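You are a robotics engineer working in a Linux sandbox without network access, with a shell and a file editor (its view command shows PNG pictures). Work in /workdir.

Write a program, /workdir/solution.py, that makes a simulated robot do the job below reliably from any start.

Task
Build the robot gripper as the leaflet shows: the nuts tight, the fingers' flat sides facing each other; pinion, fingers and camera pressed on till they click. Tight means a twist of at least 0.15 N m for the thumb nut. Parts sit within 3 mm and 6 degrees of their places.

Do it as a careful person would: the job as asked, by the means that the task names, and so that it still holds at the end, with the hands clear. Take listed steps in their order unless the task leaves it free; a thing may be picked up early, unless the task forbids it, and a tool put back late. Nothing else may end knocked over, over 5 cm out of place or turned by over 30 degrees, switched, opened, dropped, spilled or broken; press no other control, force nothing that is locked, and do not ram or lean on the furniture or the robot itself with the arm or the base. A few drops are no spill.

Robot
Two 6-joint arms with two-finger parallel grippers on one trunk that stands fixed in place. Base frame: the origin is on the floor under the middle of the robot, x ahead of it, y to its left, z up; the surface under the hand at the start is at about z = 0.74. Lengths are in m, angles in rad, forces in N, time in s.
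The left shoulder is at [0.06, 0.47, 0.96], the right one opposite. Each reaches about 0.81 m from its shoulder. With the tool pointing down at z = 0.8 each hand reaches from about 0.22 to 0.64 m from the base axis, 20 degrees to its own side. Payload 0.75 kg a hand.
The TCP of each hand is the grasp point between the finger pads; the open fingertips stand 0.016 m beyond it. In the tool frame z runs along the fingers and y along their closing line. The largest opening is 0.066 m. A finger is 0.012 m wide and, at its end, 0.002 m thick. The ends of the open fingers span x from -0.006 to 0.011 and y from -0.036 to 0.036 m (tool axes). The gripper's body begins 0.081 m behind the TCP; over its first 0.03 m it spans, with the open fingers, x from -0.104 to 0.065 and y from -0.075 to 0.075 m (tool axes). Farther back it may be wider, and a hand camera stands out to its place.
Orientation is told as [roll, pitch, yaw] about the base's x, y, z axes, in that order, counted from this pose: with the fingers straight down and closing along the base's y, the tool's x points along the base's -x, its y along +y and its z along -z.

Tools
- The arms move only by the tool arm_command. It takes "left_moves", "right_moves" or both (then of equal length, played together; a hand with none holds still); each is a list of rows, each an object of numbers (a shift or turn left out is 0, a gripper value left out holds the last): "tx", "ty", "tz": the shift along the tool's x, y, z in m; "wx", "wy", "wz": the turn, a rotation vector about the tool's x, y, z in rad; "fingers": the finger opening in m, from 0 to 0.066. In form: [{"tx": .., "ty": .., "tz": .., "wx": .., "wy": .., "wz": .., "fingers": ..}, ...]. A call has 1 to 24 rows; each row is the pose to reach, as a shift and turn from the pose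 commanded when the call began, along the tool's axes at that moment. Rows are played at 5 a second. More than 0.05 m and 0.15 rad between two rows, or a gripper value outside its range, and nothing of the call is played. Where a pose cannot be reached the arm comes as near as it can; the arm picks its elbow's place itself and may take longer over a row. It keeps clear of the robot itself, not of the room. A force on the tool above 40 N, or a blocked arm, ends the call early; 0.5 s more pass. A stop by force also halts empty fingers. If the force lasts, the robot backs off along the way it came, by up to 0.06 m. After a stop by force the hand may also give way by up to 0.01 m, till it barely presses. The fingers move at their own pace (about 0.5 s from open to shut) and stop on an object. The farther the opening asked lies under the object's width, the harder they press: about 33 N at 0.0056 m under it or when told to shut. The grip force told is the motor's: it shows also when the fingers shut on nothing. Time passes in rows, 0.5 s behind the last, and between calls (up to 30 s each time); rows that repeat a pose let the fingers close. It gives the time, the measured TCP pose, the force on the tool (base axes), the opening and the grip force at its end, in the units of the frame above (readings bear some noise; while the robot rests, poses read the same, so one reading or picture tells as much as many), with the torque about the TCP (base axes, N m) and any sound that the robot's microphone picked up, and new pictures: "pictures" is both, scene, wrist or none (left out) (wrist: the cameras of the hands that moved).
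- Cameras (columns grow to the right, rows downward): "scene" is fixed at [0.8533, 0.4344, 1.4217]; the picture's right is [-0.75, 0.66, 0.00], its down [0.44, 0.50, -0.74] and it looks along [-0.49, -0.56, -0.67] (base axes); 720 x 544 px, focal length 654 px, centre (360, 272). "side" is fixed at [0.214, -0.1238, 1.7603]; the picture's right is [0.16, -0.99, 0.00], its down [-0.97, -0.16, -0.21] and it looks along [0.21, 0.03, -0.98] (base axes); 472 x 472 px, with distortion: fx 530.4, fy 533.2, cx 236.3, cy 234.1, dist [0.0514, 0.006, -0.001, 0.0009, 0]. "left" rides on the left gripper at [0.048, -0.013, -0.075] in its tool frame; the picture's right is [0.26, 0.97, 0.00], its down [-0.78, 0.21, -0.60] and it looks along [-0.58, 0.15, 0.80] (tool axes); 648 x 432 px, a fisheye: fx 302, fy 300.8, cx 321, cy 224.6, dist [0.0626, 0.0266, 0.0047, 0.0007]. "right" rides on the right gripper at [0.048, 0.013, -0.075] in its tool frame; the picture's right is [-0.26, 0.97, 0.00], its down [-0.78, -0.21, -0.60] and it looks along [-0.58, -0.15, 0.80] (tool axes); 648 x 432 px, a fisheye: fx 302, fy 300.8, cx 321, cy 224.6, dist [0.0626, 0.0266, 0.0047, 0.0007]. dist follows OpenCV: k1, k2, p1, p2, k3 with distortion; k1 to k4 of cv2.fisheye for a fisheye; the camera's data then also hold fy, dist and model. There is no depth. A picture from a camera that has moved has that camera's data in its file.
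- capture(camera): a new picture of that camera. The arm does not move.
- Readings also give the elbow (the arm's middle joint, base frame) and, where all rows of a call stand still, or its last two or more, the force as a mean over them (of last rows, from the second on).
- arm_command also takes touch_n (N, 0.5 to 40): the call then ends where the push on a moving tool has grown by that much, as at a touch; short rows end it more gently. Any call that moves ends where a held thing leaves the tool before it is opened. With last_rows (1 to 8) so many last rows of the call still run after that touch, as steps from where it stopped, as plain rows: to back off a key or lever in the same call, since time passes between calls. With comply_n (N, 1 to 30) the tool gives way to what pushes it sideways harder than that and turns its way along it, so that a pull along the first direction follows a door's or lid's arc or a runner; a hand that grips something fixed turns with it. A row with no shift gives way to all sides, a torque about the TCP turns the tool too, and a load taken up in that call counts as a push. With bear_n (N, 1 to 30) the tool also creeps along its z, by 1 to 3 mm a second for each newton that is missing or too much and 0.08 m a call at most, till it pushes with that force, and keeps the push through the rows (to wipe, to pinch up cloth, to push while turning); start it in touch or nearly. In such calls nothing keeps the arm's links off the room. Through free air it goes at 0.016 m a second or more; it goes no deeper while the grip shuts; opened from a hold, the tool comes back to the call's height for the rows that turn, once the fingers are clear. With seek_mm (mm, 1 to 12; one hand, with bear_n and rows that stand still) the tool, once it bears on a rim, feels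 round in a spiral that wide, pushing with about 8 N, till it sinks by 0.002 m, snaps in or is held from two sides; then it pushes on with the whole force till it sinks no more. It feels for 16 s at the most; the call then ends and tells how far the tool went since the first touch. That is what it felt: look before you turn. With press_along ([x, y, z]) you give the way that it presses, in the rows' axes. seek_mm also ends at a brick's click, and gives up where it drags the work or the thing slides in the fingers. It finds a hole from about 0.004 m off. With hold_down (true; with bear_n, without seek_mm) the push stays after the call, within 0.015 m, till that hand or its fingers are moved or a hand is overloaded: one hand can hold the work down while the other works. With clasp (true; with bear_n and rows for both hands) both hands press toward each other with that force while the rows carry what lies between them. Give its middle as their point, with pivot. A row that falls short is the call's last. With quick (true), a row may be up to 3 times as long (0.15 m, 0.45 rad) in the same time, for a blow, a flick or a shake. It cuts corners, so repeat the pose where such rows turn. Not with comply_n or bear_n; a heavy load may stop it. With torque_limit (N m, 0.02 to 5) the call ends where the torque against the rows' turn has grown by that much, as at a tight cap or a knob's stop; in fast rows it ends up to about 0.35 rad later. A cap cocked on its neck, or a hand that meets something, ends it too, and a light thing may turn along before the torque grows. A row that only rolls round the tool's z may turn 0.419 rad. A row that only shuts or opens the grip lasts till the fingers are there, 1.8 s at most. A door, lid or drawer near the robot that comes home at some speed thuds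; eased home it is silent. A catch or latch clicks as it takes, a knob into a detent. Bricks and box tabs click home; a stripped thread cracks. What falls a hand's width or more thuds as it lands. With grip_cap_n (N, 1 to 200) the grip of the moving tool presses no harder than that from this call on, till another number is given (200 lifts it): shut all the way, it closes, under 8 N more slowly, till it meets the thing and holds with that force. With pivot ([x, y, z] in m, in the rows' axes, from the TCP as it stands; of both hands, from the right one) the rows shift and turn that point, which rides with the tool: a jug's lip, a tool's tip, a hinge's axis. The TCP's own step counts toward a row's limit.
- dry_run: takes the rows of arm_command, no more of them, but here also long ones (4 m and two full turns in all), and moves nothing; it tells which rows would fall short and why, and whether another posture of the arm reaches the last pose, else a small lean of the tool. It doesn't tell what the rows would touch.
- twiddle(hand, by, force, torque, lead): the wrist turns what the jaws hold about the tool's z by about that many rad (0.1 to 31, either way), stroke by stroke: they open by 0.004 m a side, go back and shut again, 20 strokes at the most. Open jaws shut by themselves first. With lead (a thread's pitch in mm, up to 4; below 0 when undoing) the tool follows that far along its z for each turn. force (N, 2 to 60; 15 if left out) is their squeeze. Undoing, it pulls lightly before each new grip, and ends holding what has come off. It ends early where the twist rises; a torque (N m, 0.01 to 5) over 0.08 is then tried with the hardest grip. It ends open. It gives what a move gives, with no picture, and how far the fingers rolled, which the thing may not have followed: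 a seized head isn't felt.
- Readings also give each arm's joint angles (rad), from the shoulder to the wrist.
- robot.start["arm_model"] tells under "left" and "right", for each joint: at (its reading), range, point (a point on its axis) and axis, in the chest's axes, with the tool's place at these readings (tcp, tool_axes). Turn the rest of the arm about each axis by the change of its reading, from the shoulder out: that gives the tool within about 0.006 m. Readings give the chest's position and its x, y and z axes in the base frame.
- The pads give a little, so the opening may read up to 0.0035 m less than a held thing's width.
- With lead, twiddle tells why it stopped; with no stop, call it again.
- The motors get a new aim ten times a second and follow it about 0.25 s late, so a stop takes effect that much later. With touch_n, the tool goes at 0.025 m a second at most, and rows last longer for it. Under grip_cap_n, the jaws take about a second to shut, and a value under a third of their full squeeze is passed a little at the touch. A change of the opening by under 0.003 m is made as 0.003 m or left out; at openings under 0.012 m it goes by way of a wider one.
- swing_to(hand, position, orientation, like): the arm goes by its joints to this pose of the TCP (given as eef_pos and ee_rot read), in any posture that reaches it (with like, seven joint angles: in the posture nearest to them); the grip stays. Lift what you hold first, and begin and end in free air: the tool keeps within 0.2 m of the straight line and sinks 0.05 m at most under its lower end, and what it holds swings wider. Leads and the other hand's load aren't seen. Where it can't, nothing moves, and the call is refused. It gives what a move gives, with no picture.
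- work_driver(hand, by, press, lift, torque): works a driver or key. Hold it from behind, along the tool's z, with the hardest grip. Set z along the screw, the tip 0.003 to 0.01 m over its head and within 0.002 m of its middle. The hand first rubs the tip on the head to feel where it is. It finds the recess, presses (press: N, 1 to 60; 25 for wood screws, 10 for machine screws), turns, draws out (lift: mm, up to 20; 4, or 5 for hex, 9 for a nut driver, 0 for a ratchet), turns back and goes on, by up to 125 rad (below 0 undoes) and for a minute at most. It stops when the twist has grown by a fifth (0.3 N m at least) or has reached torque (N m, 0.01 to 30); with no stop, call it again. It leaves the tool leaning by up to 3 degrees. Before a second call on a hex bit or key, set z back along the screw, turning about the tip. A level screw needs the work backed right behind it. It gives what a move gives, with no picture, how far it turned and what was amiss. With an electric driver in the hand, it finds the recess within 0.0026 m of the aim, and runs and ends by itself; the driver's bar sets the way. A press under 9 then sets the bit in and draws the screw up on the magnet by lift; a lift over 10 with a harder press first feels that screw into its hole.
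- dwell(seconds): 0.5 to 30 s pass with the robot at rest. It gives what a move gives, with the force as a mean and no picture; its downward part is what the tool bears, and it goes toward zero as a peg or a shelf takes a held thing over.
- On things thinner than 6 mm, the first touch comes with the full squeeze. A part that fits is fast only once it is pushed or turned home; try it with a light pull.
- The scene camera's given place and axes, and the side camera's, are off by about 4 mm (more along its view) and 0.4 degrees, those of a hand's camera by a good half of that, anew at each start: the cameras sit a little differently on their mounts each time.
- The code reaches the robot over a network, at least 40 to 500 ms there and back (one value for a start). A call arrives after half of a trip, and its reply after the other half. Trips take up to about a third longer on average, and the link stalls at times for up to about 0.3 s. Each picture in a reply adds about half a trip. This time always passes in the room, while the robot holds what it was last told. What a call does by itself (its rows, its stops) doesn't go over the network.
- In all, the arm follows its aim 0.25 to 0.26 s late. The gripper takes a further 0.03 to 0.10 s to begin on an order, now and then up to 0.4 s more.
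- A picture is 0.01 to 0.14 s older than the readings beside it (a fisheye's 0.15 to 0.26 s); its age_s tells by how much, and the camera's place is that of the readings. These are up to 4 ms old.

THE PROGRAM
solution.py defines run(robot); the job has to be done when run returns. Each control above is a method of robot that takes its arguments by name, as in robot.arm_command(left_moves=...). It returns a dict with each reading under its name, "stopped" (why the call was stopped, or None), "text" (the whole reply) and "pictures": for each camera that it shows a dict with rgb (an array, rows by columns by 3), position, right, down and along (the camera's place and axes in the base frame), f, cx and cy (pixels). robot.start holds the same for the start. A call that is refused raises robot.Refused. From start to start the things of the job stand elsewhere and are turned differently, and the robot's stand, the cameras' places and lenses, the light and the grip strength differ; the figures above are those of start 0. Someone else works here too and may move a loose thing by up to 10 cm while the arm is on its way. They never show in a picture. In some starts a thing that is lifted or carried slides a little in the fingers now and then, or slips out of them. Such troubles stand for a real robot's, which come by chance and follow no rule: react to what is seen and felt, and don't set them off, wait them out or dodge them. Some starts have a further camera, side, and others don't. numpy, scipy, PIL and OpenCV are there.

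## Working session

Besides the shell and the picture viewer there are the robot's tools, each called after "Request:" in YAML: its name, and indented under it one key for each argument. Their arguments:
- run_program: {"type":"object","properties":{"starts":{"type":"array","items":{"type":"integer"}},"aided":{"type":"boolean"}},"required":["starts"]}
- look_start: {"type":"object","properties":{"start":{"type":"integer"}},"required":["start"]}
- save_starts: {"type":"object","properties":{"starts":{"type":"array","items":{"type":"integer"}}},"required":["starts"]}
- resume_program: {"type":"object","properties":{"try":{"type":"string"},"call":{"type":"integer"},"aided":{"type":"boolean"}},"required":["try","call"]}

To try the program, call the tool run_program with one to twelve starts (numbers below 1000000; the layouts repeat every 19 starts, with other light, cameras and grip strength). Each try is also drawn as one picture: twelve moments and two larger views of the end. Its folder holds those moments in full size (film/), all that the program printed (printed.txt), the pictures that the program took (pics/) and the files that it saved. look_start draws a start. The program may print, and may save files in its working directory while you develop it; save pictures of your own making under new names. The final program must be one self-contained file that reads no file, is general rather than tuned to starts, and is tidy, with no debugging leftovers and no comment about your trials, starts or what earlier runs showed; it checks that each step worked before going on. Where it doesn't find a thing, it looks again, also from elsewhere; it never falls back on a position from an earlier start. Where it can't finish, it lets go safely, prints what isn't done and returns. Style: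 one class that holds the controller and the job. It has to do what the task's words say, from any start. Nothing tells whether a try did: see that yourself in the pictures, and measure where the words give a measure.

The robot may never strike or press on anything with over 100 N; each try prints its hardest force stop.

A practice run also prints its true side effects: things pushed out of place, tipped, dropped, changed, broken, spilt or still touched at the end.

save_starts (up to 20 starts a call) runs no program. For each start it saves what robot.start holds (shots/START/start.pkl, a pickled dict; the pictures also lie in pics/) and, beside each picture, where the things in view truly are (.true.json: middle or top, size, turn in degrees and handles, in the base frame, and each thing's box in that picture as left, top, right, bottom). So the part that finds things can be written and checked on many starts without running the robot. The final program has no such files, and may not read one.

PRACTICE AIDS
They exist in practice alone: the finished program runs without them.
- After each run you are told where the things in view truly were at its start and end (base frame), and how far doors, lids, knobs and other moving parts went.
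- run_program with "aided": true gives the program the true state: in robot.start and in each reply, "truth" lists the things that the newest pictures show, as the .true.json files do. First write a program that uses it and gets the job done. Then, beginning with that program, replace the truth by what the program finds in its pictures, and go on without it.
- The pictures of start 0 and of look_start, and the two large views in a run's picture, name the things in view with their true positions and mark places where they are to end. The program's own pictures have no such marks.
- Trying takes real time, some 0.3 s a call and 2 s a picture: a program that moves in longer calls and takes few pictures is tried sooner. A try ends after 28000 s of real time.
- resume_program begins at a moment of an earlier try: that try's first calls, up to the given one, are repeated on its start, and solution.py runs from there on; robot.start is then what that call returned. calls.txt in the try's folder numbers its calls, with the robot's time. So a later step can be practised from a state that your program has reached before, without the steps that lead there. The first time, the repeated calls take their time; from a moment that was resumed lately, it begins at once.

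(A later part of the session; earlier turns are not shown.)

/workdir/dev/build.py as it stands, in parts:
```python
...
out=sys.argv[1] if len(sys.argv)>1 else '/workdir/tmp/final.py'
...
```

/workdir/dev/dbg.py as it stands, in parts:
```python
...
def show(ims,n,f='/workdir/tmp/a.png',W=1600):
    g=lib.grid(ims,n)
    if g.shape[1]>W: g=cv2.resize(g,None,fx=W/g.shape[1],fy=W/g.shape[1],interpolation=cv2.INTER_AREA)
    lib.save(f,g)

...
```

Request:
run_program:
  starts: [38,39,40,41,42,43,44,45,46,48,49,55]

```text
start 38: the program ran to its end; ended at 1874 s after 713 calls; force stops 0; side effects: none; picture: runs/038_start38/film.png
truly, at the start (base frame, m): servo middle [0.559, -0.009, 0.776], turned 127.0 degrees; rack track middle [0.348, 0.115, 0.758], turned -90.0 degrees; rack middle [0.328, -0.158, 0.763], turned 104.0 degrees; keeper strip middle [0.506, 0.115, 0.764], turned -90.0 degrees; fingertip pad middle [0.375, -0.343, 0.761], turned -147.0 degrees; rack middle [0.359, -0.423, 0.763], turned -11.0 degrees; keeper strip middle [0.552, 0.115, 0.764], turned -90.0 degrees; fingertip pad middle [0.294, -0.239, 0.761], turned -22.0 degrees; pinion middle [0.386, 0.238, 0.758], turned 90.0 degrees; finger middle [0.433, -0.255, 0.782], turned -90.0 degrees; finger middle [0.433, -0.31, 0.782], turned -90.0 degrees; thumb nut middle [0.538, -0.343, 0.758], turned -116.0 degrees; thumb nut middle [0.54, -0.073, 0.758], turned -53.0 degrees; thumb nut middle [0.478, -0.407, 0.758], turned 142.0 degrees; thumb nut middle [0.526, -0.242, 0.758], turned -81.0 degrees; wrist camera middle [0.476, 0.259, 0.771], turned 28.0 degrees
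truly, at the end (base frame, m): servo middle [0.464, -0.11, 0.782], turned -90.0 degrees; rack track middle [0.464, -0.099, 0.8], turned -90.0 degrees; rack middle [0.469, -0.109, 0.811], turned 90.0 degrees; keeper strip middle [0.487, -0.099, 0.809], turned 90.0 degrees; fingertip pad middle [0.464, -0.073, 0.874], turned 90.0 degrees; rack middle [0.46, -0.089, 0.811], turned -90.0 degrees; keeper strip middle [0.442, -0.099, 0.809], turned -90.0 degrees; fingertip pad middle [0.464, -0.126, 0.874], turned -90.0 degrees; pinion middle [0.464, -0.099, 0.809], turned 90.0 degrees; finger middle [0.464, -0.13, 0.848], turned 90.0 degrees; finger middle [0.464, -0.068, 0.848], turned -90.0 degrees; thumb nut middle [0.442, -0.037, 0.819], turned 173.0 degrees; thumb nut middle [0.487, -0.037, 0.819], turned 87.0 degrees; thumb nut middle [0.442, -0.161, 0.819], turned 168.0 degrees; thumb nut middle [0.487, -0.161, 0.819], turned -100.0 degrees; wrist camera middle [0.415, -0.099, 0.781], turned 89.0 degrees

start 39: the program ran to its end; ended at 2807 s after 978 calls; force stops 1, the hardest at 40 N; side effects: none; picture: runs/038_start39/film.png
truly, at the start (base frame, m): servo middle [0.569, 0.023, 0.776], turned -12.0 degrees; rack track middle [0.39, 0.254, 0.758], turned 120.0 degrees; rack middle [0.366, -0.229, 0.763], turned -174.0 degrees; keeper strip middle [0.506, 0.215, 0.764], turned -90.0 degrees; fingertip pad middle [0.484, -0.101, 0.761], turned -32.0 degrees; rack middle [0.313, -0.333, 0.763], turned 71.0 degrees; keeper strip middle [0.552, 0.215, 0.764], turned -90.0 degrees; fingertip pad middle [0.385, -0.29, 0.761], turned 174.0 degrees; pinion middle [0.362, 0.382, 0.748], turned -176.0 degrees; finger middle [0.433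, -0.155, 0.782], turned -90.0 degrees; finger middle [0.433, -0.21, 0.782], turned -90.0 degrees; thumb nut middle [0.468, -0.373, 0.748], turned 99.0 degrees; thumb nut middle [0.576, -0.174, 0.758], turned -94.0 degrees; thumb nut middle [0.557, -0.075, 0.758], turned -79.0 degrees; thumb nut middle [0.507, -0.344, 0.758], turned 103.0 degrees; wrist camera middle [0.416, 0.124, 0.771], turned -71.0 degrees
truly, at the end (base frame, m): servo middle [0.467, -0.016, 0.782], turned -90.0 degrees; rack track middle [0.467, -0.004, 0.8], turned -91.0 degrees; rack middle [0.471, -0.011, 0.811], turned 89.0 degrees; keeper strip middle [0.489, -0.005, 0.809], turned -90.0 degrees; fingertip pad middle [0.345, -0.073, 0.761], turned -90.0 degrees; rack middle [0.462, -0.001, 0.811], turned -91.0 degrees; keeper strip middle [0.445, -0.004, 0.809], turned 89.0 degrees; fingertip pad middle [0.39, -0.292, 0.761], turned 175.0 degrees; pinion middle [0.467, -0.005, 0.809], turned -132.0 degrees; finger middle [0.436, -0.158, 0.782], turned -90.0 degrees; finger middle [0.436, -0.213, 0.782], turned -90.0 degrees; thumb nut middle [0.468, -0.375, 0.748], turned 100.0 degrees; thumb nut middle [0.542, -0.122, 0.758], turned -95.0 degrees; thumb nut middle [0.49, 0.057, 0.819], turned 19.0 degrees; thumb nut middle [0.509, -0.346, 0.758], turned 103.0 degrees; wrist camera middle [0.42, 0.122, 0.771], turned -71.0 degrees
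Not done: nut, nut, nut, nut, finger, finger, pad, pad, camera (the hand met something beside the nut).

start 40: the program ran to its end; ended at 2129 s after 744 calls; force stops 0; side effects: none; picture: runs/038_start40/film.png
truly, at the start (base frame, m): servo middle [0.552, -0.09, 0.776], turned -47.0 degrees; rack track middle [0.325, -0.013, 0.758], turned 81.0 degrees; rack middle [0.355, -0.255, 0.763], turned 104.0 degrees; keeper strip middle [0.506, 0.115, 0.764], turned -90.0 degrees; fingertip pad middle [0.309, -0.353, 0.761], turned -86.0 degrees; rack middle [0.585, -0.407, 0.763], turned -22.0 degrees; keeper strip middle [0.552, 0.115, 0.764], turned -90.0 degrees; fingertip pad middle [0.594, -0.362, 0.749], turned 86.0 degrees; pinion middle [0.377, 0.191, 0.758], turned 111.0 degrees; finger middle [0.433, -0.255, 0.782], turned -90.0 degrees; finger middle [0.433, -0.31, 0.782], turned -90.0 degrees; thumb nut middle [0.497, -0.229, 0.758], turned -56.0 degrees; thumb nut middle [0.45, -0.418, 0.758], turned 49.0 degrees; thumb nut middle [0.488, -0.346, 0.758], turned 152.0 degrees; thumb nut middle [0.354, -0.444, 0.758], turned -118.0 degrees; wrist camera middle [0.491, 0.229, 0.771], turned -134.0 degrees
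truly, at the end (base frame, m): servo middle [0.464, -0.11, 0.782], turned -90.0 degrees; rack track middle [0.464, -0.099, 0.8], turned -89.0 degrees; rack middle [0.468, -0.11, 0.811], turned 91.0 degrees; keeper strip middle [0.486, -0.099, 0.809], turned -90.0 degrees; fingertip pad middle [0.464, -0.126, 0.874], turned 90.0 degrees; rack middle [0.459, -0.088, 0.811], turned -89.0 degrees; keeper strip middle [0.442, -0.099, 0.809], turned -90.0 degrees; fingertip pad middle [0.463, -0.072, 0.874], turned 90.0 degrees; pinion middle [0.464, -0.099, 0.809], turned -171.0 degrees; finger middle [0.464, -0.131, 0.848], turned 90.0 degrees; finger middle [0.463, -0.067, 0.848], turned -90.0 degrees; thumb nut middle [0.486, -0.037, 0.819], turned 43.0 degrees; thumb nut middle [0.441, -0.037, 0.819], turned -106.0 degrees; thumb nut middle [0.487, -0.161, 0.819], turned 140.0 degrees; thumb nut middle [0.442, -0.161, 0.819], turned -133.0 degrees; wrist camera middle [0.415, -0.099, 0.781], turned 90.0 degrees

start 41: the program ran to its end; ended at 2482 s after 862 calls; force stops 0; side effects: none; picture: runs/038_start41/film.png
truly, at the start (base frame, m): servo middle [0.423, 0.075, 0.776], turned 177.0 degrees; rack track middle [0.33, 0.123, 0.758], turned -90.0 degrees; rack middle [0.326, -0.254, 0.763], turned 150.0 degrees; keeper strip middle [0.506, 0.165, 0.764], turned -90.0 degrees; fingertip pad middle [0.376, -0.324, 0.761], turned 41.0 degrees; rack middle [0.367, -0.158, 0.763], turned -1.0 degrees; keeper strip middle [0.552, 0.165, 0.764], turned -90.0 degrees; fingertip pad middle [0.558, -0.357, 0.761], turned -171.0 degrees; pinion middle [0.5, 0.284, 0.758], turned 6.0 degrees; finger middle [0.433, -0.205, 0.782],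 turned -90.0 degrees; finger middle [0.433, -0.26, 0.782], turned -90.0 degrees; thumb nut middle [0.314, -0.399, 0.758], turned -112.0 degrees; thumb nut middle [0.501, -0.162, 0.758], turned -11.0 degrees; thumb nut middle [0.369, -0.101, 0.758], turned -106.0 degrees; thumb nut middle [0.588, -0.21, 0.751], turned 119.0 degrees; wrist camera middle [0.461, 0.197, 0.771], turned -116.0 degrees
truly, at the end (base frame, m): servo middle [0.463, -0.067, 0.786], turned -90.0 degrees; rack track middle [0.464, -0.055, 0.804], turned -90.0 degrees; rack middle [0.459, -0.043, 0.815], turned -90.0 degrees; keeper strip middle [0.486, -0.054, 0.813], turned -90.0 degrees; fingertip pad middle [0.464, -0.023, 0.876], turned 90.0 degrees; rack middle [0.468, -0.066, 0.816], turned 90.0 degrees; keeper strip middle [0.441, -0.055, 0.813], turned -90.0 degrees; fingertip pad middle [0.464, -0.078, 0.88], turned 88.0 degrees; pinion middle [0.463, -0.055, 0.813], turned 69.0 degrees; finger middle [0.463, -0.085, 0.853], turned 88.0 degrees; finger middle [0.464, -0.02, 0.85], turned -90.0 degrees; thumb nut middle [0.441, -0.116, 0.827], turned -132.0 degrees; thumb nut middle [0.486, -0.116, 0.827], turned -27.0 degrees; thumb nut middle [0.486, 0.007, 0.82], turned -49.0 degrees; thumb nut middle [0.441, 0.007, 0.82], turned -93.0 degrees; wrist camera middle [0.414, -0.057, 0.785], turned 90.0 degrees

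start 42: the program ran to its end; ended at 1913 s after 681 calls; force stops 0; side effects: none; picture: runs/038_start42/film.png
truly, at the start (base frame, m): servo middle [0.566, 0.211, 0.776], turned -162.0 degrees; rack track middle [0.39, 0.471, 0.757], turned 75.0 degrees; rack middle [0.373, -0.065, 0.763], turned 100.0 degrees; keeper strip middle [0.506, 0.315, 0.764], turned -90.0 degrees; fingertip pad middle [0.533, 0.075, 0.761], turned 82.0 degrees; rack middle [0.324, 0.08, 0.763], turned -128.0 degrees; keeper strip middle [0.552, 0.315, 0.764], turned -90.0 degrees; fingertip pad middle [0.324, -0.16, 0.761], turned -101.0 degrees; pinion middle [0.52, 0.422, 0.758], turned -47.0 degrees; finger middle [0.433, -0.055, 0.782], turned -90.0 degrees; finger middle [0.433, -0.11, 0.782], turned -90.0 degrees; thumb nut middle [0.416, 0.0, 0.758], turned 85.0 degrees; thumb nut middle [0.476, -0.197, 0.758], turned 18.0 degrees; thumb nut middle [0.47, -0.094, 0.758], turned -18.0 degrees; thumb nut middle [0.289, -0.09, 0.758], turned 172.0 degrees; wrist camera middle [0.413, 0.311, 0.771], turned 138.0 degrees
truly, at the end (base frame, m): servo middle [0.464, 0.088, 0.782], turned -90.0 degrees; rack track middle [0.464, 0.1, 0.8], turned -90.0 degrees; rack middle [0.46, 0.111, 0.811], turned -90.0 degrees; keeper strip middle [0.486, 0.1, 0.809], turned 90.0 degrees; fingertip pad middle [0.464, 0.073, 0.874], turned 90.0 degrees; rack middle [0.469, 0.089, 0.811], turned 90.0 degrees; keeper strip middle [0.442, 0.1, 0.809], turned -90.0 degrees; fingertip pad middle [0.464, 0.128, 0.874], turned 90.0 degrees; pinion middle [0.464, 0.099, 0.809], turned -51.0 degrees; finger middle [0.464, 0.068, 0.848], turned 90.0 degrees; finger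 middle [0.464, 0.132, 0.848], turned -90.0 degrees; thumb nut middle [0.487, 0.161, 0.819], turned 159.0 degrees; thumb nut middle [0.441, 0.037, 0.819], turned 76.0 degrees; thumb nut middle [0.486, 0.037, 0.819], turned -104.0 degrees; thumb nut middle [0.442, 0.161, 0.819], turned -80.0 degrees; wrist camera middle [0.415, 0.1, 0.781], turned 90.0 degrees

start 43: the program ran to its end; ended at 1993 s after 654 calls; force stops 0; side effects: none; picture: runs/038_start43/film.png
truly, at the start (base frame, m): servo middle [0.444, 0.032, 0.776], turned -175.0 degrees; rack track middle [0.348, 0.213, 0.758], turned -100.0 degrees; rack middle [0.562, -0.385, 0.763], turned -75.0 degrees; keeper strip middle [0.506, 0.115, 0.764], turned -90.0 degrees; fingertip pad middle [0.344, -0.221, 0.761], turned -52.0 degrees; rack middle [0.465, -0.351, 0.763], turned 14.0 degrees; keeper strip middle [0.552, 0.115, 0.764], turned -90.0 degrees; fingertip pad middle [0.387, -0.36, 0.761], turned -72.0 degrees; pinion middle [0.457, 0.133, 0.758], turned -112.0 degrees; finger middle [0.433, -0.255, 0.782], turned -90.0 degrees; finger middle [0.433, -0.31, 0.782], turned -90.0 degrees; thumb nut middle [0.525, -0.213, 0.758], turned 46.0 degrees; thumb nut middle [0.554, -0.109, 0.758], turned -105.0 degrees; thumb nut middle [0.373, -0.448, 0.758], turned -84.0 degrees; thumb nut middle [0.321, -0.453, 0.758], turned -81.0 degrees; wrist camera middle [0.583, -0.039, 0.761], turned -86.0 degrees
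truly, at the end (base frame, m): servo middle [0.464, -0.111, 0.782], turned -90.0 degrees; rack track middle [0.464, -0.099, 0.8], turned 90.0 degrees; rack middle [0.459, -0.088, 0.811], turned -90.0 degrees; keeper strip middle [0.486, -0.099, 0.809], turned -90.0 degrees; fingertip pad middle [0.463, -0.126, 0.874], turned -90.0 degrees; rack middle [0.468, -0.11, 0.811], turned 90.0 degrees; keeper strip middle [0.441, -0.1, 0.809], turned -90.0 degrees; fingertip pad middle [0.464, -0.072, 0.874], turned -90.0 degrees; pinion middle [0.463, -0.1, 0.809], turned -113.0 degrees; finger middle [0.464, -0.131, 0.848], turned 90.0 degrees; finger middle [0.464, -0.067, 0.848], turned -90.0 degrees; thumb nut middle [0.486, -0.037, 0.819], turned 124.0 degrees; thumb nut middle [0.486, -0.161, 0.819], turned -138.0 degrees; thumb nut middle [0.441, -0.037, 0.819], turned -40.0 degrees; thumb nut middle [0.441, -0.161, 0.819], turned -98.0 degrees; wrist camera middle [0.414, -0.1, 0.781], turned -91.0 degrees

start 44: the program ran to its end; ended at 2039 s after 674 calls; force stops 0; side effects: none; picture: runs/038_start44/film.png
truly, at the start (base frame, m): servo middle [0.579, 0.176, 0.776], turned -25.0 degrees; rack track middle [0.413, 0.098, 0.758], turned -12.0 degrees; rack middle [0.415, -0.296, 0.763], turned 131.0 degrees; keeper strip middle [0.556, 0.065, 0.764], turned -90.0 degrees; fingertip pad middle [0.615, -0.402, 0.761], turned -179.0 degrees; rack middle [0.559, -0.379, 0.763], turned 84.0 degrees; keeper strip middle [0.602, 0.065, 0.764], turned -90.0 degrees; fingertip pad middle [0.496, -0.502, 0.761], turned 178.0 degrees; pinion middle [0.396, -0.065, 0.758], turned 19.0 degrees; finger middle [0.483, -0.305, 0.782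], turned -90.0 degrees; finger middle [0.483, -0.36, 0.782], turned -90.0 degrees; thumb nut middle [0.611, -0.265, 0.758], turned 76.0 degrees; thumb nut middle [0.377, -0.357, 0.758], turned 143.0 degrees; thumb nut middle [0.432, -0.37, 0.758], turned 18.0 degrees; thumb nut middle [0.48, -0.259, 0.758], turned 56.0 degrees; wrist camera middle [0.433, -0.022, 0.771], turned 124.0 degrees
truly, at the end (base frame, m): servo middle [0.514, -0.16, 0.782], turned -90.0 degrees; rack track middle [0.514, -0.149, 0.8], turned -90.0 degrees; rack middle [0.519, -0.16, 0.811], turned 90.0 degrees; keeper strip middle [0.536, -0.149, 0.809], turned 90.0 degrees; fingertip pad middle [0.514, -0.177, 0.874], turned -90.0 degrees; rack middle [0.51, -0.139, 0.811], turned -90.0 degrees; keeper strip middle [0.491, -0.149, 0.809], turned -90.0 degrees; fingertip pad middle [0.514, -0.122, 0.874], turned 90.0 degrees; pinion middle [0.514, -0.149, 0.809], turned 18.0 degrees; finger middle [0.514, -0.181, 0.848], turned 90.0 degrees; finger middle [0.514, -0.118, 0.848], turned -90.0 degrees; thumb nut middle [0.536, -0.211, 0.819], turned 37.0 degrees; thumb nut middle [0.491, -0.211, 0.819], turned 159.0 degrees; thumb nut middle [0.491, -0.087, 0.819], turned -157.0 degrees; thumb nut middle [0.536, -0.087, 0.819], turned 21.0 degrees; wrist camera middle [0.465, -0.15, 0.78], turned -90.0 degrees

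start 45: the program ran to its end; ended at 1613 s after 577 calls; force stops 0; side effects: none; picture: runs/038_start45/film.png
truly, at the start (base frame, m): servo middle [0.31, -0.126, 0.776], turned -43.0 degrees; rack track middle [0.298, 0.065, 0.758], turned -90.0 degrees; rack middle [0.418, -0.506, 0.757], turned 125.0 degrees; keeper strip middle [0.456, 0.065, 0.764], turned -90.0 degrees; fingertip pad middle [0.258, -0.329, 0.761], turned 156.0 degrees; rack middle [0.559, -0.446, 0.754], turned -46.0 degrees; keeper strip middle [0.502, 0.065, 0.764], turned -90.0 degrees; fingertip pad middle [0.295, -0.396, 0.761], turned -94.0 degrees; pinion middle [0.471, -0.058, 0.758], turned -67.0 degrees; finger middle [0.383, -0.305, 0.782], turned -90.0 degrees; finger middle [0.383, -0.36, 0.782], turned -90.0 degrees; thumb nut middle [0.344, -0.399, 0.758], turned -9.0 degrees; thumb nut middle [0.508, -0.191, 0.758], turned -15.0 degrees; thumb nut middle [0.475, -0.116, 0.758], turned 40.0 degrees; thumb nut middle [0.303, -0.197, 0.758], turned -84.0 degrees; wrist camera middle [0.306, 0.191, 0.771], turned 28.0 degrees
truly, at the end (base frame, m): servo middle [0.414, -0.16, 0.782], turned -90.0 degrees; rack track middle [0.414, -0.149, 0.8], turned -90.0 degrees; rack middle [0.41, -0.139, 0.811], turned -90.0 degrees; keeper strip middle [0.436, -0.149, 0.809], turned -90.0 degrees; fingertip pad middle [0.414, -0.176, 0.874], turned 90.0 degrees; rack middle [0.418, -0.16, 0.811], turned 90.0 degrees; keeper strip middle [0.392, -0.149, 0.809], turned -90.0 degrees; fingertip pad middle [0.414, -0.122, 0.874], turned -90.0 degrees; pinion middle [0.414, -0.149, 0.809], turned -64.0 degrees; finger middle [0.414, -0.181, 0.848],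 turned 90.0 degrees; finger middle [0.414, -0.118, 0.848], turned -90.0 degrees; thumb nut middle [0.392, -0.211, 0.819], turned -32.0 degrees; thumb nut middle [0.437, -0.087, 0.819], turned -8.0 degrees; thumb nut middle [0.392, -0.087, 0.819], turned 37.0 degrees; thumb nut middle [0.437, -0.211, 0.819], turned -103.0 degrees; wrist camera middle [0.365, -0.15, 0.781], turned -90.0 degrees

start 46: the program ran to its end; ended at 1970 s after 657 calls; force stops 0; side effects: none; picture: runs/038_start46/film.png
truly, at the start (base frame, m): servo middle [0.418, 0.178, 0.776], turned -108.0 degrees; rack track middle [0.353, 0.242, 0.758], turned 87.0 degrees; rack middle [0.316, -0.068, 0.763], turned -39.0 degrees; keeper strip middle [0.506, 0.115, 0.764], turned -90.0 degrees; fingertip pad middle [0.482, -0.258, 0.761], turned 41.0 degrees; rack middle [0.508, -0.361, 0.763], turned -163.0 degrees; keeper strip middle [0.552, 0.115, 0.764], turned -90.0 degrees; fingertip pad middle [0.604, -0.446, 0.749], turned 103.0 degrees; pinion middle [0.404, 0.016, 0.758], turned -102.0 degrees; finger middle [0.433, -0.255, 0.782], turned -90.0 degrees; finger middle [0.433, -0.31, 0.782], turned -90.0 degrees; thumb nut middle [0.356, -0.192, 0.758], turned 46.0 degrees; thumb nut middle [0.532, -0.055, 0.758], turned -99.0 degrees; thumb nut middle [0.536, -0.104, 0.758], turned 51.0 degrees; thumb nut middle [0.388, -0.361, 0.758], turned 80.0 degrees; wrist camera middle [0.466, 0.301, 0.751], turned 32.0 degrees
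truly, at the end (base frame, m): servo middle [0.464, -0.11, 0.782], turned -90.0 degrees; rack track middle [0.464, -0.099, 0.8], turned 90.0 degrees; rack middle [0.469, -0.111, 0.811], turned 90.0 degrees; keeper strip middle [0.486, -0.099, 0.809], turned 90.0 degrees; fingertip pad middle [0.464, -0.128, 0.874], turned -90.0 degrees; rack middle [0.459, -0.088, 0.811], turned -90.0 degrees; keeper strip middle [0.441, -0.099, 0.809], turned -90.0 degrees; fingertip pad middle [0.464, -0.072, 0.874], turned 90.0 degrees; pinion middle [0.463, -0.099, 0.809], turned -104.0 degrees; finger middle [0.464, -0.132, 0.848], turned 90.0 degrees; finger middle [0.464, -0.067, 0.848], turned -90.0 degrees; thumb nut middle [0.486, -0.161, 0.819], turned 23.0 degrees; thumb nut middle [0.441, -0.161, 0.819], turned -71.0 degrees; thumb nut middle [0.486, -0.037, 0.819], turned -67.0 degrees; thumb nut middle [0.441, -0.037, 0.819], turned -44.0 degrees; wrist camera middle [0.414, -0.099, 0.781], turned 89.0 degrees

start 48: the program ran to its end; ended at 2000 s after 709 calls; force stops 0; side effects: none; picture: runs/038_start48/film.png
truly, at the start (base frame, m): servo middle [0.378, 0.052, 0.776], turned 35.0 degrees; rack track middle [0.426, 0.402, 0.758], turned -102.0 degrees; rack middle [0.384, -0.179, 0.763], turned -19.0 degrees; keeper strip middle [0.556, 0.265, 0.764], turned -90.0 degrees; fingertip pad middle [0.405, -0.03, 0.761], turned -58.0 degrees; rack middle [0.397, -0.297, 0.763], turned -123.0 degrees; keeper strip middle [0.602, 0.265, 0.764], turned -90.0 degrees; fingertip pad middle [0.397, -0.062, 0.761], turned 84.0 degrees; pinion middle [0.376, 0.157, 0.758], turned -113.0 degrees; finger middle [0.483, -0.105, 0.782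], turned -90.0 degrees; finger middle [0.483, -0.16, 0.782], turned -90.0 degrees; thumb nut middle [0.618, 0.012, 0.758], turned 161.0 degrees; thumb nut middle [0.426, -0.113, 0.758], turned -83.0 degrees; thumb nut middle [0.618, -0.166, 0.758], turned -13.0 degrees; thumb nut middle [0.622, -0.269, 0.758], turned 139.0 degrees; wrist camera middle [0.622, 0.142, 0.771], turned -139.0 degrees
truly, at the end (base frame, m): servo middle [0.514, 0.038, 0.782], turned -90.0 degrees; rack track middle [0.514, 0.05, 0.8], turned -90.0 degrees; rack middle [0.51, 0.058, 0.811], turned -90.0 degrees; keeper strip middle [0.537, 0.05, 0.809], turned -89.0 degrees; fingertip pad middle [0.406, -0.03, 0.761], turned -58.0 degrees; rack middle [0.519, 0.041, 0.811], turned 90.0 degrees; keeper strip middle [0.492, 0.049, 0.809], turned -89.0 degrees; fingertip pad middle [0.398, -0.062, 0.761], turned 84.0 degrees; pinion middle [0.514, 0.049, 0.809], turned -54.0 degrees; finger middle [0.484, -0.105, 0.782], turned -90.0 degrees; finger middle [0.484, -0.16, 0.782], turned -90.0 degrees; thumb nut middle [0.619, 0.012, 0.758], turned 161.0 degrees; thumb nut middle [0.537, 0.112, 0.819], turned -24.0 degrees; thumb nut middle [0.537, -0.012, 0.819], turned 31.0 degrees; thumb nut middle [0.492, 0.112, 0.819], turned -147.0 degrees; wrist camera middle [0.623, 0.142, 0.771], turned -139.0 degrees
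Not done: nut, finger, finger, pad, pad, camera (no grip takes the nut to its place).

start 49: the program ran to its end; ended at 2104 s after 715 calls; force stops 0; side effects: none; picture: runs/038_start49/film.png
truly, at the start (base frame, m): servo middle [0.373, 0.054, 0.776], turned 89.0 degrees; rack track middle [0.331, 0.192, 0.758], turned -100.0 degrees; rack middle [0.321, -0.012, 0.763], turned 166.0 degrees; keeper strip middle [0.506, 0.315, 0.764], turned -90.0 degrees; fingertip pad middle [0.324, 0.069, 0.761], turned 119.0 degrees; rack middle [0.347, -0.235, 0.763], turned -156.0 degrees; keeper strip middle [0.552, 0.315, 0.764], turned -90.0 degrees; fingertip pad middle [0.372, -0.077, 0.761], turned 166.0 degrees; pinion middle [0.558, 0.479, 0.748], turned -78.0 degrees; finger middle [0.433, -0.055, 0.782], turned -90.0 degrees; finger middle [0.433, -0.11, 0.782], turned -90.0 degrees; thumb nut middle [0.489, -0.004, 0.758], turned -155.0 degrees; thumb nut middle [0.523, -0.275, 0.75], turned 3.0 degrees; thumb nut middle [0.307, -0.151, 0.758], turned -161.0 degrees; thumb nut middle [0.474, -0.147, 0.758], turned -164.0 degrees; wrist camera middle [0.458, 0.293, 0.771], turned -42.0 degrees
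truly, at the end (base frame, m): servo middle [0.465, 0.087, 0.782], turned -90.0 degrees; rack track middle [0.465, 0.099, 0.8], turned 90.0 degrees; rack middle [0.469, 0.088, 0.811], turned 90.0 degrees; keeper strip middle [0.487, 0.099, 0.809], turned 90.0 degrees; fingertip pad middle [0.465, 0.071, 0.874], turned -90.0 degrees; rack middle [0.46, 0.11, 0.811], turned -90.0 degrees; keeper strip middle [0.441, 0.099, 0.809], turned -90.0 degrees; fingertip pad middle [0.465, 0.126, 0.874], turned 90.0 degrees; pinion middle [0.465, 0.098, 0.809], turned 168.0 degrees; finger middle [0.465, 0.067, 0.848], turned 90.0 degrees; finger middle [0.465, 0.131, 0.848], turned -90.0 degrees; thumb nut middle [0.487, 0.161, 0.819], turned -170.0 degrees; thumb nut middle [0.442, 0.037, 0.819], turned 28.0 degrees; thumb nut middle [0.442, 0.161, 0.819], turned -103.0 degrees; thumb nut middle [0.487, 0.037, 0.819], turned -98.0 degrees; wrist camera middle [0.415, 0.099, 0.781], turned -90.0 degrees

start 55: the program ran to its end; ended at 2218 s after 807 calls; force stops 4, the hardest at 40 N; side effects: none; picture: runs/038_start55/film.png
truly, at the start (base frame, m): servo middle [0.331, -0.031, 0.776], turned 92.0 degrees; rack track middle [0.317, 0.27, 0.758], turned 81.0 degrees; rack middle [0.404, -0.261, 0.763], turned 30.0 degrees; keeper strip middle [0.506, 0.215, 0.764], turned -90.0 degrees; fingertip pad middle [0.483, -0.3, 0.761], turned 6.0 degrees; rack middle [0.364, -0.332, 0.763], turned -170.0 degrees; keeper strip middle [0.552, 0.215, 0.764], turned -90.0 degrees; fingertip pad middle [0.596, -0.023, 0.746], turned 108.0 degrees; pinion middle [0.309, 0.019, 0.758], turned -149.0 degrees; finger middle [0.433, -0.155, 0.782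], turned -90.0 degrees; finger middle [0.433, -0.21, 0.782], turned -90.0 degrees; thumb nut middle [0.551, 0.046, 0.758], turned 120.0 degrees; thumb nut middle [0.49, -0.238, 0.758], turned -124.0 degrees; thumb nut middle [0.331, -0.278, 0.758], turned -71.0 degrees; thumb nut middle [0.549, -0.375, 0.75], turned 175.0 degrees; wrist camera middle [0.388, 0.193, 0.771], turned 138.0 degrees
truly, at the end (base frame, m): servo middle [0.464, -0.011, 0.782], turned -90.0 degrees; rack track middle [0.464, 0.0, 0.8], turned -90.0 degrees; rack middle [0.469, -0.01, 0.811], turned 90.0 degrees; keeper strip middle [0.486, 0.0, 0.809], turned 90.0 degrees; fingertip pad middle [0.464, -0.027, 0.874], turned -90.0 degrees; rack middle [0.46, 0.007, 0.811], turned -90.0 degrees; keeper strip middle [0.441, -0.001, 0.809], turned -90.0 degrees; fingertip pad middle [0.596, -0.023, 0.746], turned 108.0 degrees; pinion middle [0.464, 0.0, 0.809], turned 88.0 degrees; finger middle [0.464, -0.031, 0.848], turned 90.0 degrees; finger middle [0.465, 0.028, 0.848], turned -90.0 degrees; thumb nut middle [0.487, 0.062, 0.819], turned 149.0 degrees; thumb nut middle [0.487, -0.062, 0.819], turned -23.0 degrees; thumb nut middle [0.442, 0.062, 0.819], turned -131.0 degrees; thumb nut middle [0.442, -0.062, 0.819], turned 161.0 degrees; wrist camera middle [0.389, 0.193, 0.771], turned 138.0 degrees
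Not done: pad, camera (no grip takes the pad to its place).
```

```bash
cd /workdir; cat dev/f.sh; ls runs/038_start39 | head; ls runs/038_start39/pics | wc -l; head -5 runs/038_start39/calls.txt; cat dev/sheet.py
```

```text
f () 
{ 
    awk -v a=$2 -v b=$3 '{n=substr($1,2)+0; if(n>=a&&n<=b)print}' runs/$1/log.txt
}
calls.txt
film
film.png
pics
printed.txt
solution.py
344
1 1.6 s swing_to
2 4.9 s arm_command
3 5.9 s swing_to
4 8.7 s arm_command
5 9.1 s capture
import sys; sys.path.insert(0,'/workdir/dev')
from dbg import *
d=sys.argv[1]; d=d if '/' in d else sorted(glob.glob('/workdir/runs/'+d.replace(':','_start')+('' if ':' in d else '*')))[-1]
fs=sorted(glob.glob(d+'/[0-9][0-9][0-9]_*.jpg')); sel=sys.argv[2].split(','); S=int(sys.argv[3]) if len(sys.argv)>3 else 400
def want(f):
    b=os.path.basename(f); n=int(b[:3])
    for s in sel:
        if s[0].isdigit():
            a=s.split('-')
            if int(a[0])<=n<=int(a[-1]): return True
        elif s in b: return True
ims=[]
for f in [f for f in fs if want(f)][-24:]:
    im=cv2.imread(f)[...,::-1]; k=S/max(im.shape[:2]); im=cv2.resize(im,None,fx=k,fy=k,interpolation=cv2.INTER_AREA); cv2.putText(im,os.path.basename(f)[:-4],(2,12),0,0.45,(255,0,0)); ims.append(im)
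show(ims,min(len(ims),1600//S))
```

View /workdir/runs/038_start41/film.png

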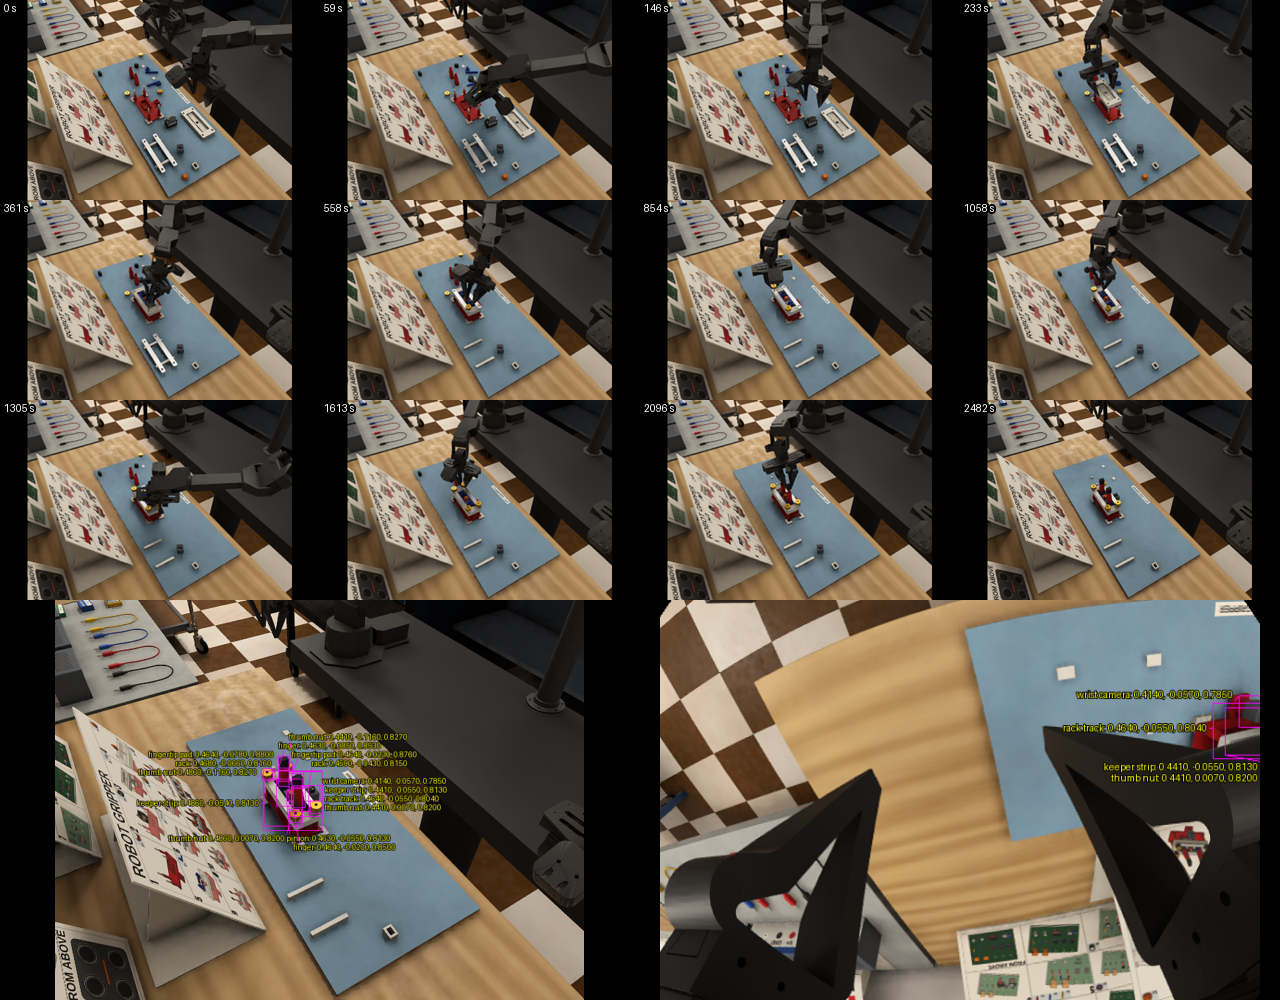

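View /workdir/runs/038_start39/film.png

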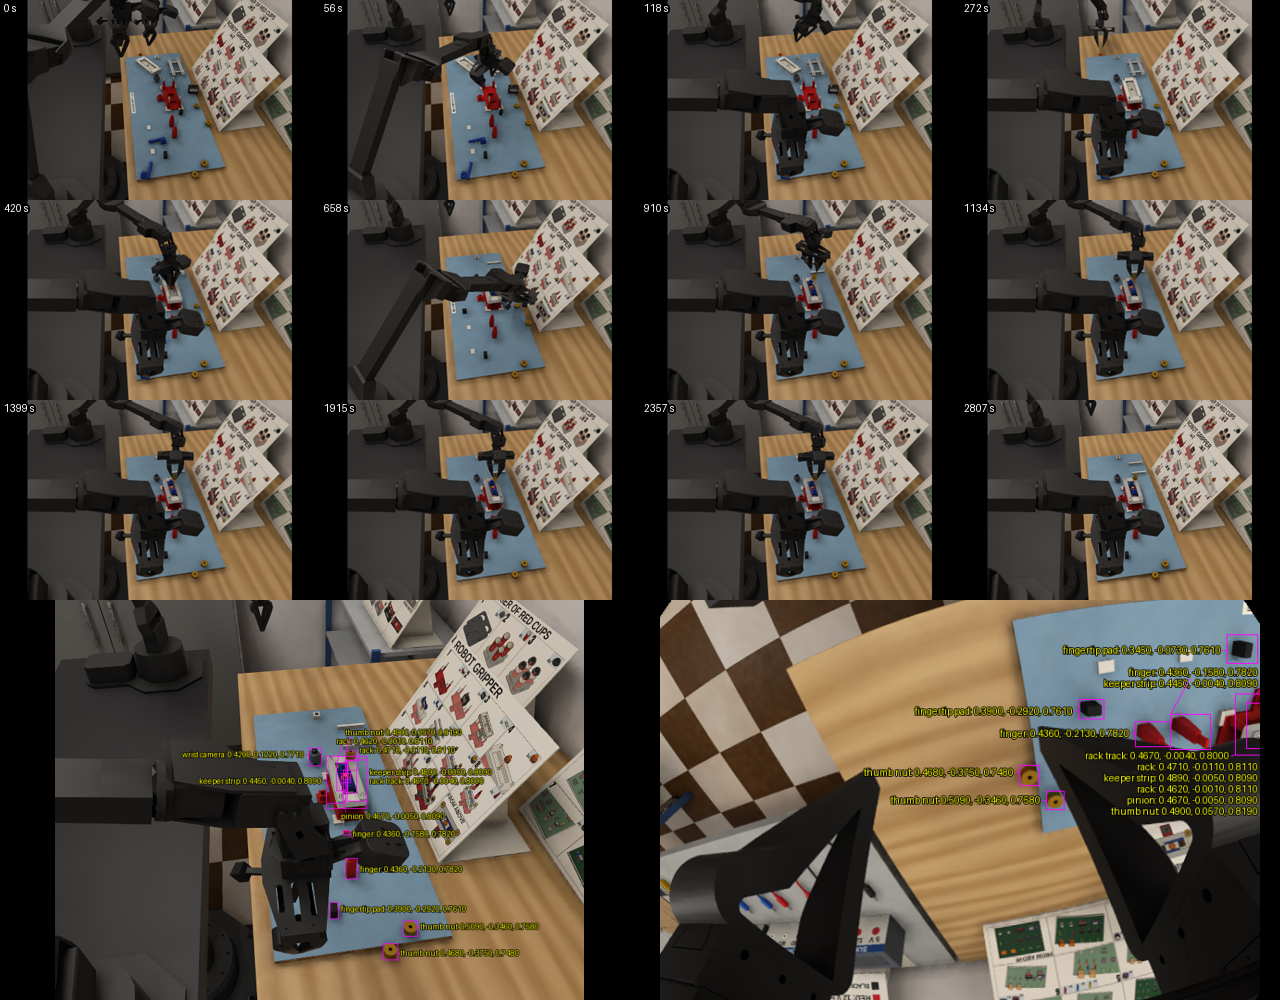

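```bash
cd /workdir && ls runs/038_start39/pics | sed -n '1,6p;150,160p'; cat runs/038_start39/pics/$(ls runs/038_start39/pics | grep json | sed -n 80p); awk '{print $NF}' runs/038_start39/calls.txt | sort | uniq -c; grep -n swing_to runs/038_start39/calls.txt | head -40 | awk '{printf "%s(%s) ",$1,$2}'; echo; cat dev/exp.py | head -150
```

```text
000_left.json
000_left.png
000_right.json
000_right.png
000_scene.json
000_scene.png
164_left.png
165_left.json
165_left.png
167_left.json
167_left.png
168_left.json
168_left.png
169_left.json
169_left.png
170_left.json
170_left.png
{"position": [0.4126, 0.0448, 0.8955], "right": [0.6645, 0.7365, -0.1266], "down": [0.4926, -0.3043, 0.8153], "along": [0.5619, -0.6041, -0.565], "f": 302.0, "cx": 321.0, "cy": 224.6, "fy": 300.8, "dist": [0.0626, 0.0266, 0.0047, 0.0007], "model": "fisheye", "age_s": 0.194}    974 arm_command
      1 capture
      3 swing_to
1:1(1.6) 3:3(5.9) 120:120(366.5) 
import sys; sys.path.insert(0,'/workdir/dev')
from dbg import *
import dbg,traceback,resource
cv2.setNumThreads(1)
Top=[v for v in vars(dbg._top).values() if isinstance(v,type) and issubclass(v,Core)]; Top=max(Top,key=lambda c:len(c.__mro__))
class Proxy:
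    def __init__(s,r,n=0): s.r,s.n,s.start,s.Refused=r,n,r.start,r.Refused
    def __getattr__(s,k):
        f=getattr(s.r,k)
        def g(*a,**kw):
            s.n+=1
            try: r=f(*a,**kw)
            except s.Refused as e: open('calls.log','a').write('%d %s REFUSED %s\n'%(s.n,k,e)); raise
            if 'text' in r:
                t=[l for l in r['text'].split('\n') if l and not l.startswith(('left_','right_','chest','time_s','right joints allow','left joints allow'))]
                open('calls.log','a').write('%d %.1f %s %s\n'%(s.n,r.get('time_s',0),k,t or ''))
            return r
        return g
def r1(x,k=1e3): return (np.asarray(x)*k).round(1)
class Dev(Top):
    pic=0; hp=0
    def hand_view(s,arm,picture=None):
        v=Top.hand_view(s,arm,picture); v.rgb=np.asarray(s.reply['pictures'][arm.name]['rgb']); return v
    def shot(s,tag,view,groups,camera=None,**k):
        s.pic+=1
        try: cv2.imwrite('%03d_%s.jpg'%(s.pic,tag),overlay(view,groups,camera,**k)[...,::-1],[1,88])
        except Exception as e: s.say('no shot',e)
        return '#%d'%s.pic
    def say(s,*a):
        t=' '.join(str(x) for x in ('[%d %.0f]'%(s.robot.n,s.reply['time_s']),*a)); open('log.txt','a').write(t+'\n')
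    def heard(s):
        return sorted(set(l[:70] for l in s.reply['text'].split('\n') if l and not l.startswith(('left_','right_','chest','time','stops so far','right joints allow','left joints allow','Pictures','pictures')))) or ''
    def rel(s,p): return (move(inverse(s.base)@p.pose,p.kind.shape.middle)*1e3).round()
    def asm(s,b): return [(sh,b@N) for sh,N in s.assembly()]
    def lg(s,arm): return ((s.lag(arm)-leads(arm,arm.q)[0])*1e3).round().astype(int)
    def note(s,tag,*a):
        if tag=='inspect': v,p,r=a; s.say(tag,p.kind.name,'%.2f rival %.2f tilt %.0f'%(p.score,r,np.degrees(np.arccos(np.clip(p.pose[2,2],-1,1)))),s.rel(p),s.shot(tag,v,[[(p.kind.shape,p.pose)]]))
        elif tag=='anchor': s.say(tag,a[0].name,a[0].anchored,s.lg(a[0]))
        elif tag=='base': s.say(tag,'%.2f %d'%(a[1].support,a[1].count))
        elif tag=='geometry': s.geo='rms %.2f'%np.sqrt(np.mean(a[1]**2))
        elif tag=='survey': s.say(tag,len(a[0]))
        elif tag=='ready': s.say(tag,s.geo,pr(s.base).round(1),len(s.parts),[(p.kind.name,round(p.score,2)) for p in s.parts if p.score<0.75]); s.save('ready')
        elif tag=='open end': s.say(tag,'%.2f'%a[1],a[2])
        elif tag=='move': p,P=a; s.say('MOVE',p.kind.name,P.arm.name,'final' if P.final else 'down',[round(np.degrees(np.arccos(min(1,-(M@P.grip)[2,2])))) for M in (p.pose,P.place)],'elbow',[round(backward(P.arm.shoulder,M@P.grip)[2],2) for M in (p.pose,P.place)],'w %.0f'%(P.width*1e3),r1(move(P.grip,PADS)))
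        elif tag=='hover': v,f,p=a; s.say(tag,'%.2f'%f.score,pr(inverse(p.pose)@f.pose).round(1),s.shot(tag,v,[[(f.kind.shape,f.pose)]]))
        elif tag=='down': s.say(tag,pr(inverse(a[1])@a[0].tool).round(1))
        elif tag=='shut': s.say(tag,a[0].name,pr(inverse(a[1])@a[0].tool).round(1),'open %.1f of %.1f'%(a[0].opening*1e3,a[2].width*1e3),s.reply[a[0].name+'_grip_force'])
        elif tag=='hold': v,arm,f=a; c=contrast(v,arm.mount,arm.load.kind.shape,f.pose,arm.load.kind.colour); s.say(' ',tag,'sup %.2f n %d in %.2f'%(f.support,f.count,c.inside),pr(inverse(arm.load.hold)@f.pose).round(1),s.shot(tag,v,[[(arm.load.kind.shape,f.pose)]],arm.mount))
        elif tag=='assembly':
            v,f,g=a; L=v.arm.load; s.last_asm=f.support
            s.say(' ',tag,'sup %.2f n %d'%(f.support,f.count),pr(inverse(s.base)@f.pose).round(1),s.shot(tag,v,[s.asm(f.pose)]+([[(L.kind.shape,v.tool@L.hold)]] if L else [])))
        elif tag=='slider': v,b,k,f,B,y,cn,sm=a; s.say(' ',tag,k,'y %.0f fill %.0f/%d sup %.2f n %d'%(y*1e3,sm,cn,f.support,f.count),r1(move(f.pose,PEG*(1,k,1))-PEG*(1,k,1)),r1(turn_vector(f.pose[:3,:3]),57.3),s.shot(tag,v,[[(sh,b@f.pose@N) for sh,N in B]]))
        elif tag=='try': job,e,arm,aside=a; s.say('TRY',job.step.name,job.landings,r1(e[:2]),'aim',r1(aside),'z %.1f'%((e[2]-job.step.depth)*1e3),r1(e[3:],57.3),'enc %.1f'%(arm.tool[2,3]*1e3),'Fz',arm.force[2],'bias',r1(job.bias[:3]),s.heard())
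        elif tag=='sink': s.say('SINK','left %.1f'%(a[2]*1e3),'F',a[1].force,s.lg(a[1]),s.heard())
        elif tag=='press': s.say('PRESS',a[2],'dz %.1f'%(a[3]*1e3),'F',a[1].force,s.heard())
        elif tag=='home': job,e,arm=a; s.say('HOME',r1(e[:3]),r1(e[3:],57.3),'F',arm.force,'snap' in s.sounds)
        elif tag=='nudge': s.say('NUDGE',a[0].name,r1(a[1]),'ahead',r1(a[2]),'open',r1(a[0].opening),s.heard())
        elif tag=='started': s.say('STARTED',r1(a[1][:3]),a[2],s.heard())
        elif tag=='turned': s.say(' ',tag,(a[1] or '')[:60],'twist %.2f'%a[2],s.lg(a[0]),a[0].force,s.reply[a[0].name+'_wrist_torque'])
        elif tag=='creep': s.say(' ',tag,a[1],'twist %.2f'%a[2],'q5 %.3f'%a[0].q[5],s.lg(a[0]),s.reply[a[0].name+'_wrist_torque'],'%.1f'%(a[0].opening*1e3),s.heard())
        elif tag=='stroke': st,arm,d,n,tight=a; s.say('STROKE',arm.name,'tilt %.0f'%np.degrees(np.arccos(min(1,-arm.tool[2,2]))),d,'of',n-1,'turns %.2f'%(st.turned/6.283),tight,'%.1f'%(arm.opening*1e3))
        elif tag=='placed':
            v,p,f,b,fill=a; s.say('PLACED',p.kind.name,'sup %.2f n %d fill %.2f'%(f.support,f.count,fill),r1(move(f.pose,p.kind.shape.middle)-move(p.place,p.kind.shape.middle)),r1(turn_vector(f.pose[:3,:3]@p.goal[:3,:3].T),57.3),s.shot(tag,v,[[(p.kind.shape,b@f.pose)]]))
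        elif tag=='fetched': s.save('held%d'%s.no(a[0]))
        elif tag=='trouble':
            s.say('TROUBLE',a[0] if isinstance(a[0],Trouble) else 'EXC '+traceback.format_exc()); s.troubles=getattr(s,'troubles',0)+1
            if s.troubles>s.most_troubles: raise SystemExit
        elif tag=='done': s.say('DONE',s.no(a[0]),a[0].name,'cpu %.0f'%time.process_time(),'mem',resource.getrusage(0).ru_maxrss//1024); s.save('done%d'%s.no(a[0])); s.after(s.no(a[0]))
        elif tag=='log': s.say(*a)
    most_troubles=8; last=99
    def after(s,i):
        if i>=s.last: raise SystemExit
    def no(s,st): return [x is st for x in s.steps].index(True)
    def save(s,name):
        r,rep=s.robot,s.reply; s.robot=None; s.reply={k:v for k,v in rep.items() if k!='pictures'}
        G={k:v.grips for k,v in s.kit.items()}
        for k in s.kit.values(): k.grips=None
        pickle.dump((r.n,s.__dict__),open('ck_%s.pkl'%name,'wb')); s.robot,s.reply=r,rep; s.say('ck',name,r.n)
        for k,v in s.kit.items(): v.grips=G[k]
def restore(robot,path,cls=Dev):
    n,d=pickle.load(open(path,'rb')); c=cls.__new__(cls); c.__dict__.update(d); c.robot=Proxy(robot,n)
    for k,v in make_kit().items(): c.kit[k].__dict__.update(v.__dict__)
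    for a,b in zip(c.steps,steps_of_leaflet()): a.depth=b.depth; a.number=b.number; a.__dict__.setdefault('doubts',0); a.__dict__.setdefault('turned',0)
    c.base_shape,c.base_red=base_shape(); c.fixtures=fixture_shapes(); c.trouble=None
    c.troubles=0
    for p in c.parts: p.__dict__.setdefault('handy',False)
    if 'time_s' in robot.start: c.take_readings(robot.start)
    return c
def load_ck(path):
    n,d=pickle.load(open(path,'rb')); c=Dev.__new__(Dev); c.__dict__.update(d); return c
def guarded(c,f):
    try: f()
    except SystemExit: pass
    except Exception: c.say('CRASH',traceback.format_exc()); print('CRASH',traceback.format_exc()[-300:])
    print('done',sum(s.done for s in c.steps),'troubles',getattr(c,'troubles',0),'calls',c.robot.n,'time %.0f'%c.reply['time_s'])

def go_on(c):
    def f():
        for arm in c.arms:
            if arm.load and arm.load.job:
                try: c.finish_part(arm,arm.load.job)
                except Trouble as e: c.note('trouble',e); c.persist(c.recover)
        c.finish(c.build())
    guarded(c,f)
```

```bash
cd /workdir && cat > dev/pics.py <<'E'
import sys; sys.path.insert(0,'/workdir/dev')
from dbg import *
d='/workdir/runs/'+sys.argv[1].replace(':','_start')+'/pics/'; S=int(sys.argv[3]) if len(sys.argv)>3 else 400
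fs=sorted(glob.glob(d+'*.png'),key=lambda f:int(os.path.basename(f).split('_')[0])); out=[]
for s in sys.argv[2].split(','):
    step=1
    if '/' in s: s,step=s.split('/'); step=int(step)
    a=s.split('-'); out+=[f for f in fs if int(a[0])<=int(os.path.basename(f).split('_')[0])<=int(a[-1])][::step]
ims=[]
for f in out[:30]:
    im=cv2.imread(f)[...,::-1]; k=S/max(im.shape[:2]); im=cv2.resize(im,None,fx=k,fy=k,interpolation=cv2.INTER_AREA); cv2.putText(im,os.path.basename(f)[:-4],(2,14),0,0.5,(255,0,0),2); ims.append(im)
show(ims,min(len(ims),1600//S))
E
python dev/pics.py 038:39 100-135 320; sed -n 112,124p runs/038_start39/calls.txt
```

```text
112 352.3 s arm_command
113 355.5 s arm_command
114 357.2 s arm_command
115 358.9 s arm_command
116 360.5 s arm_command
117 362.1 s arm_command
118 363.7 s arm_command
119 365.4 s arm_command
120 366.5 s swing_to
121 367.7 s arm_command
122 369.7 s arm_command
123 373.4 s arm_command
124 375.7 s arm_command
```

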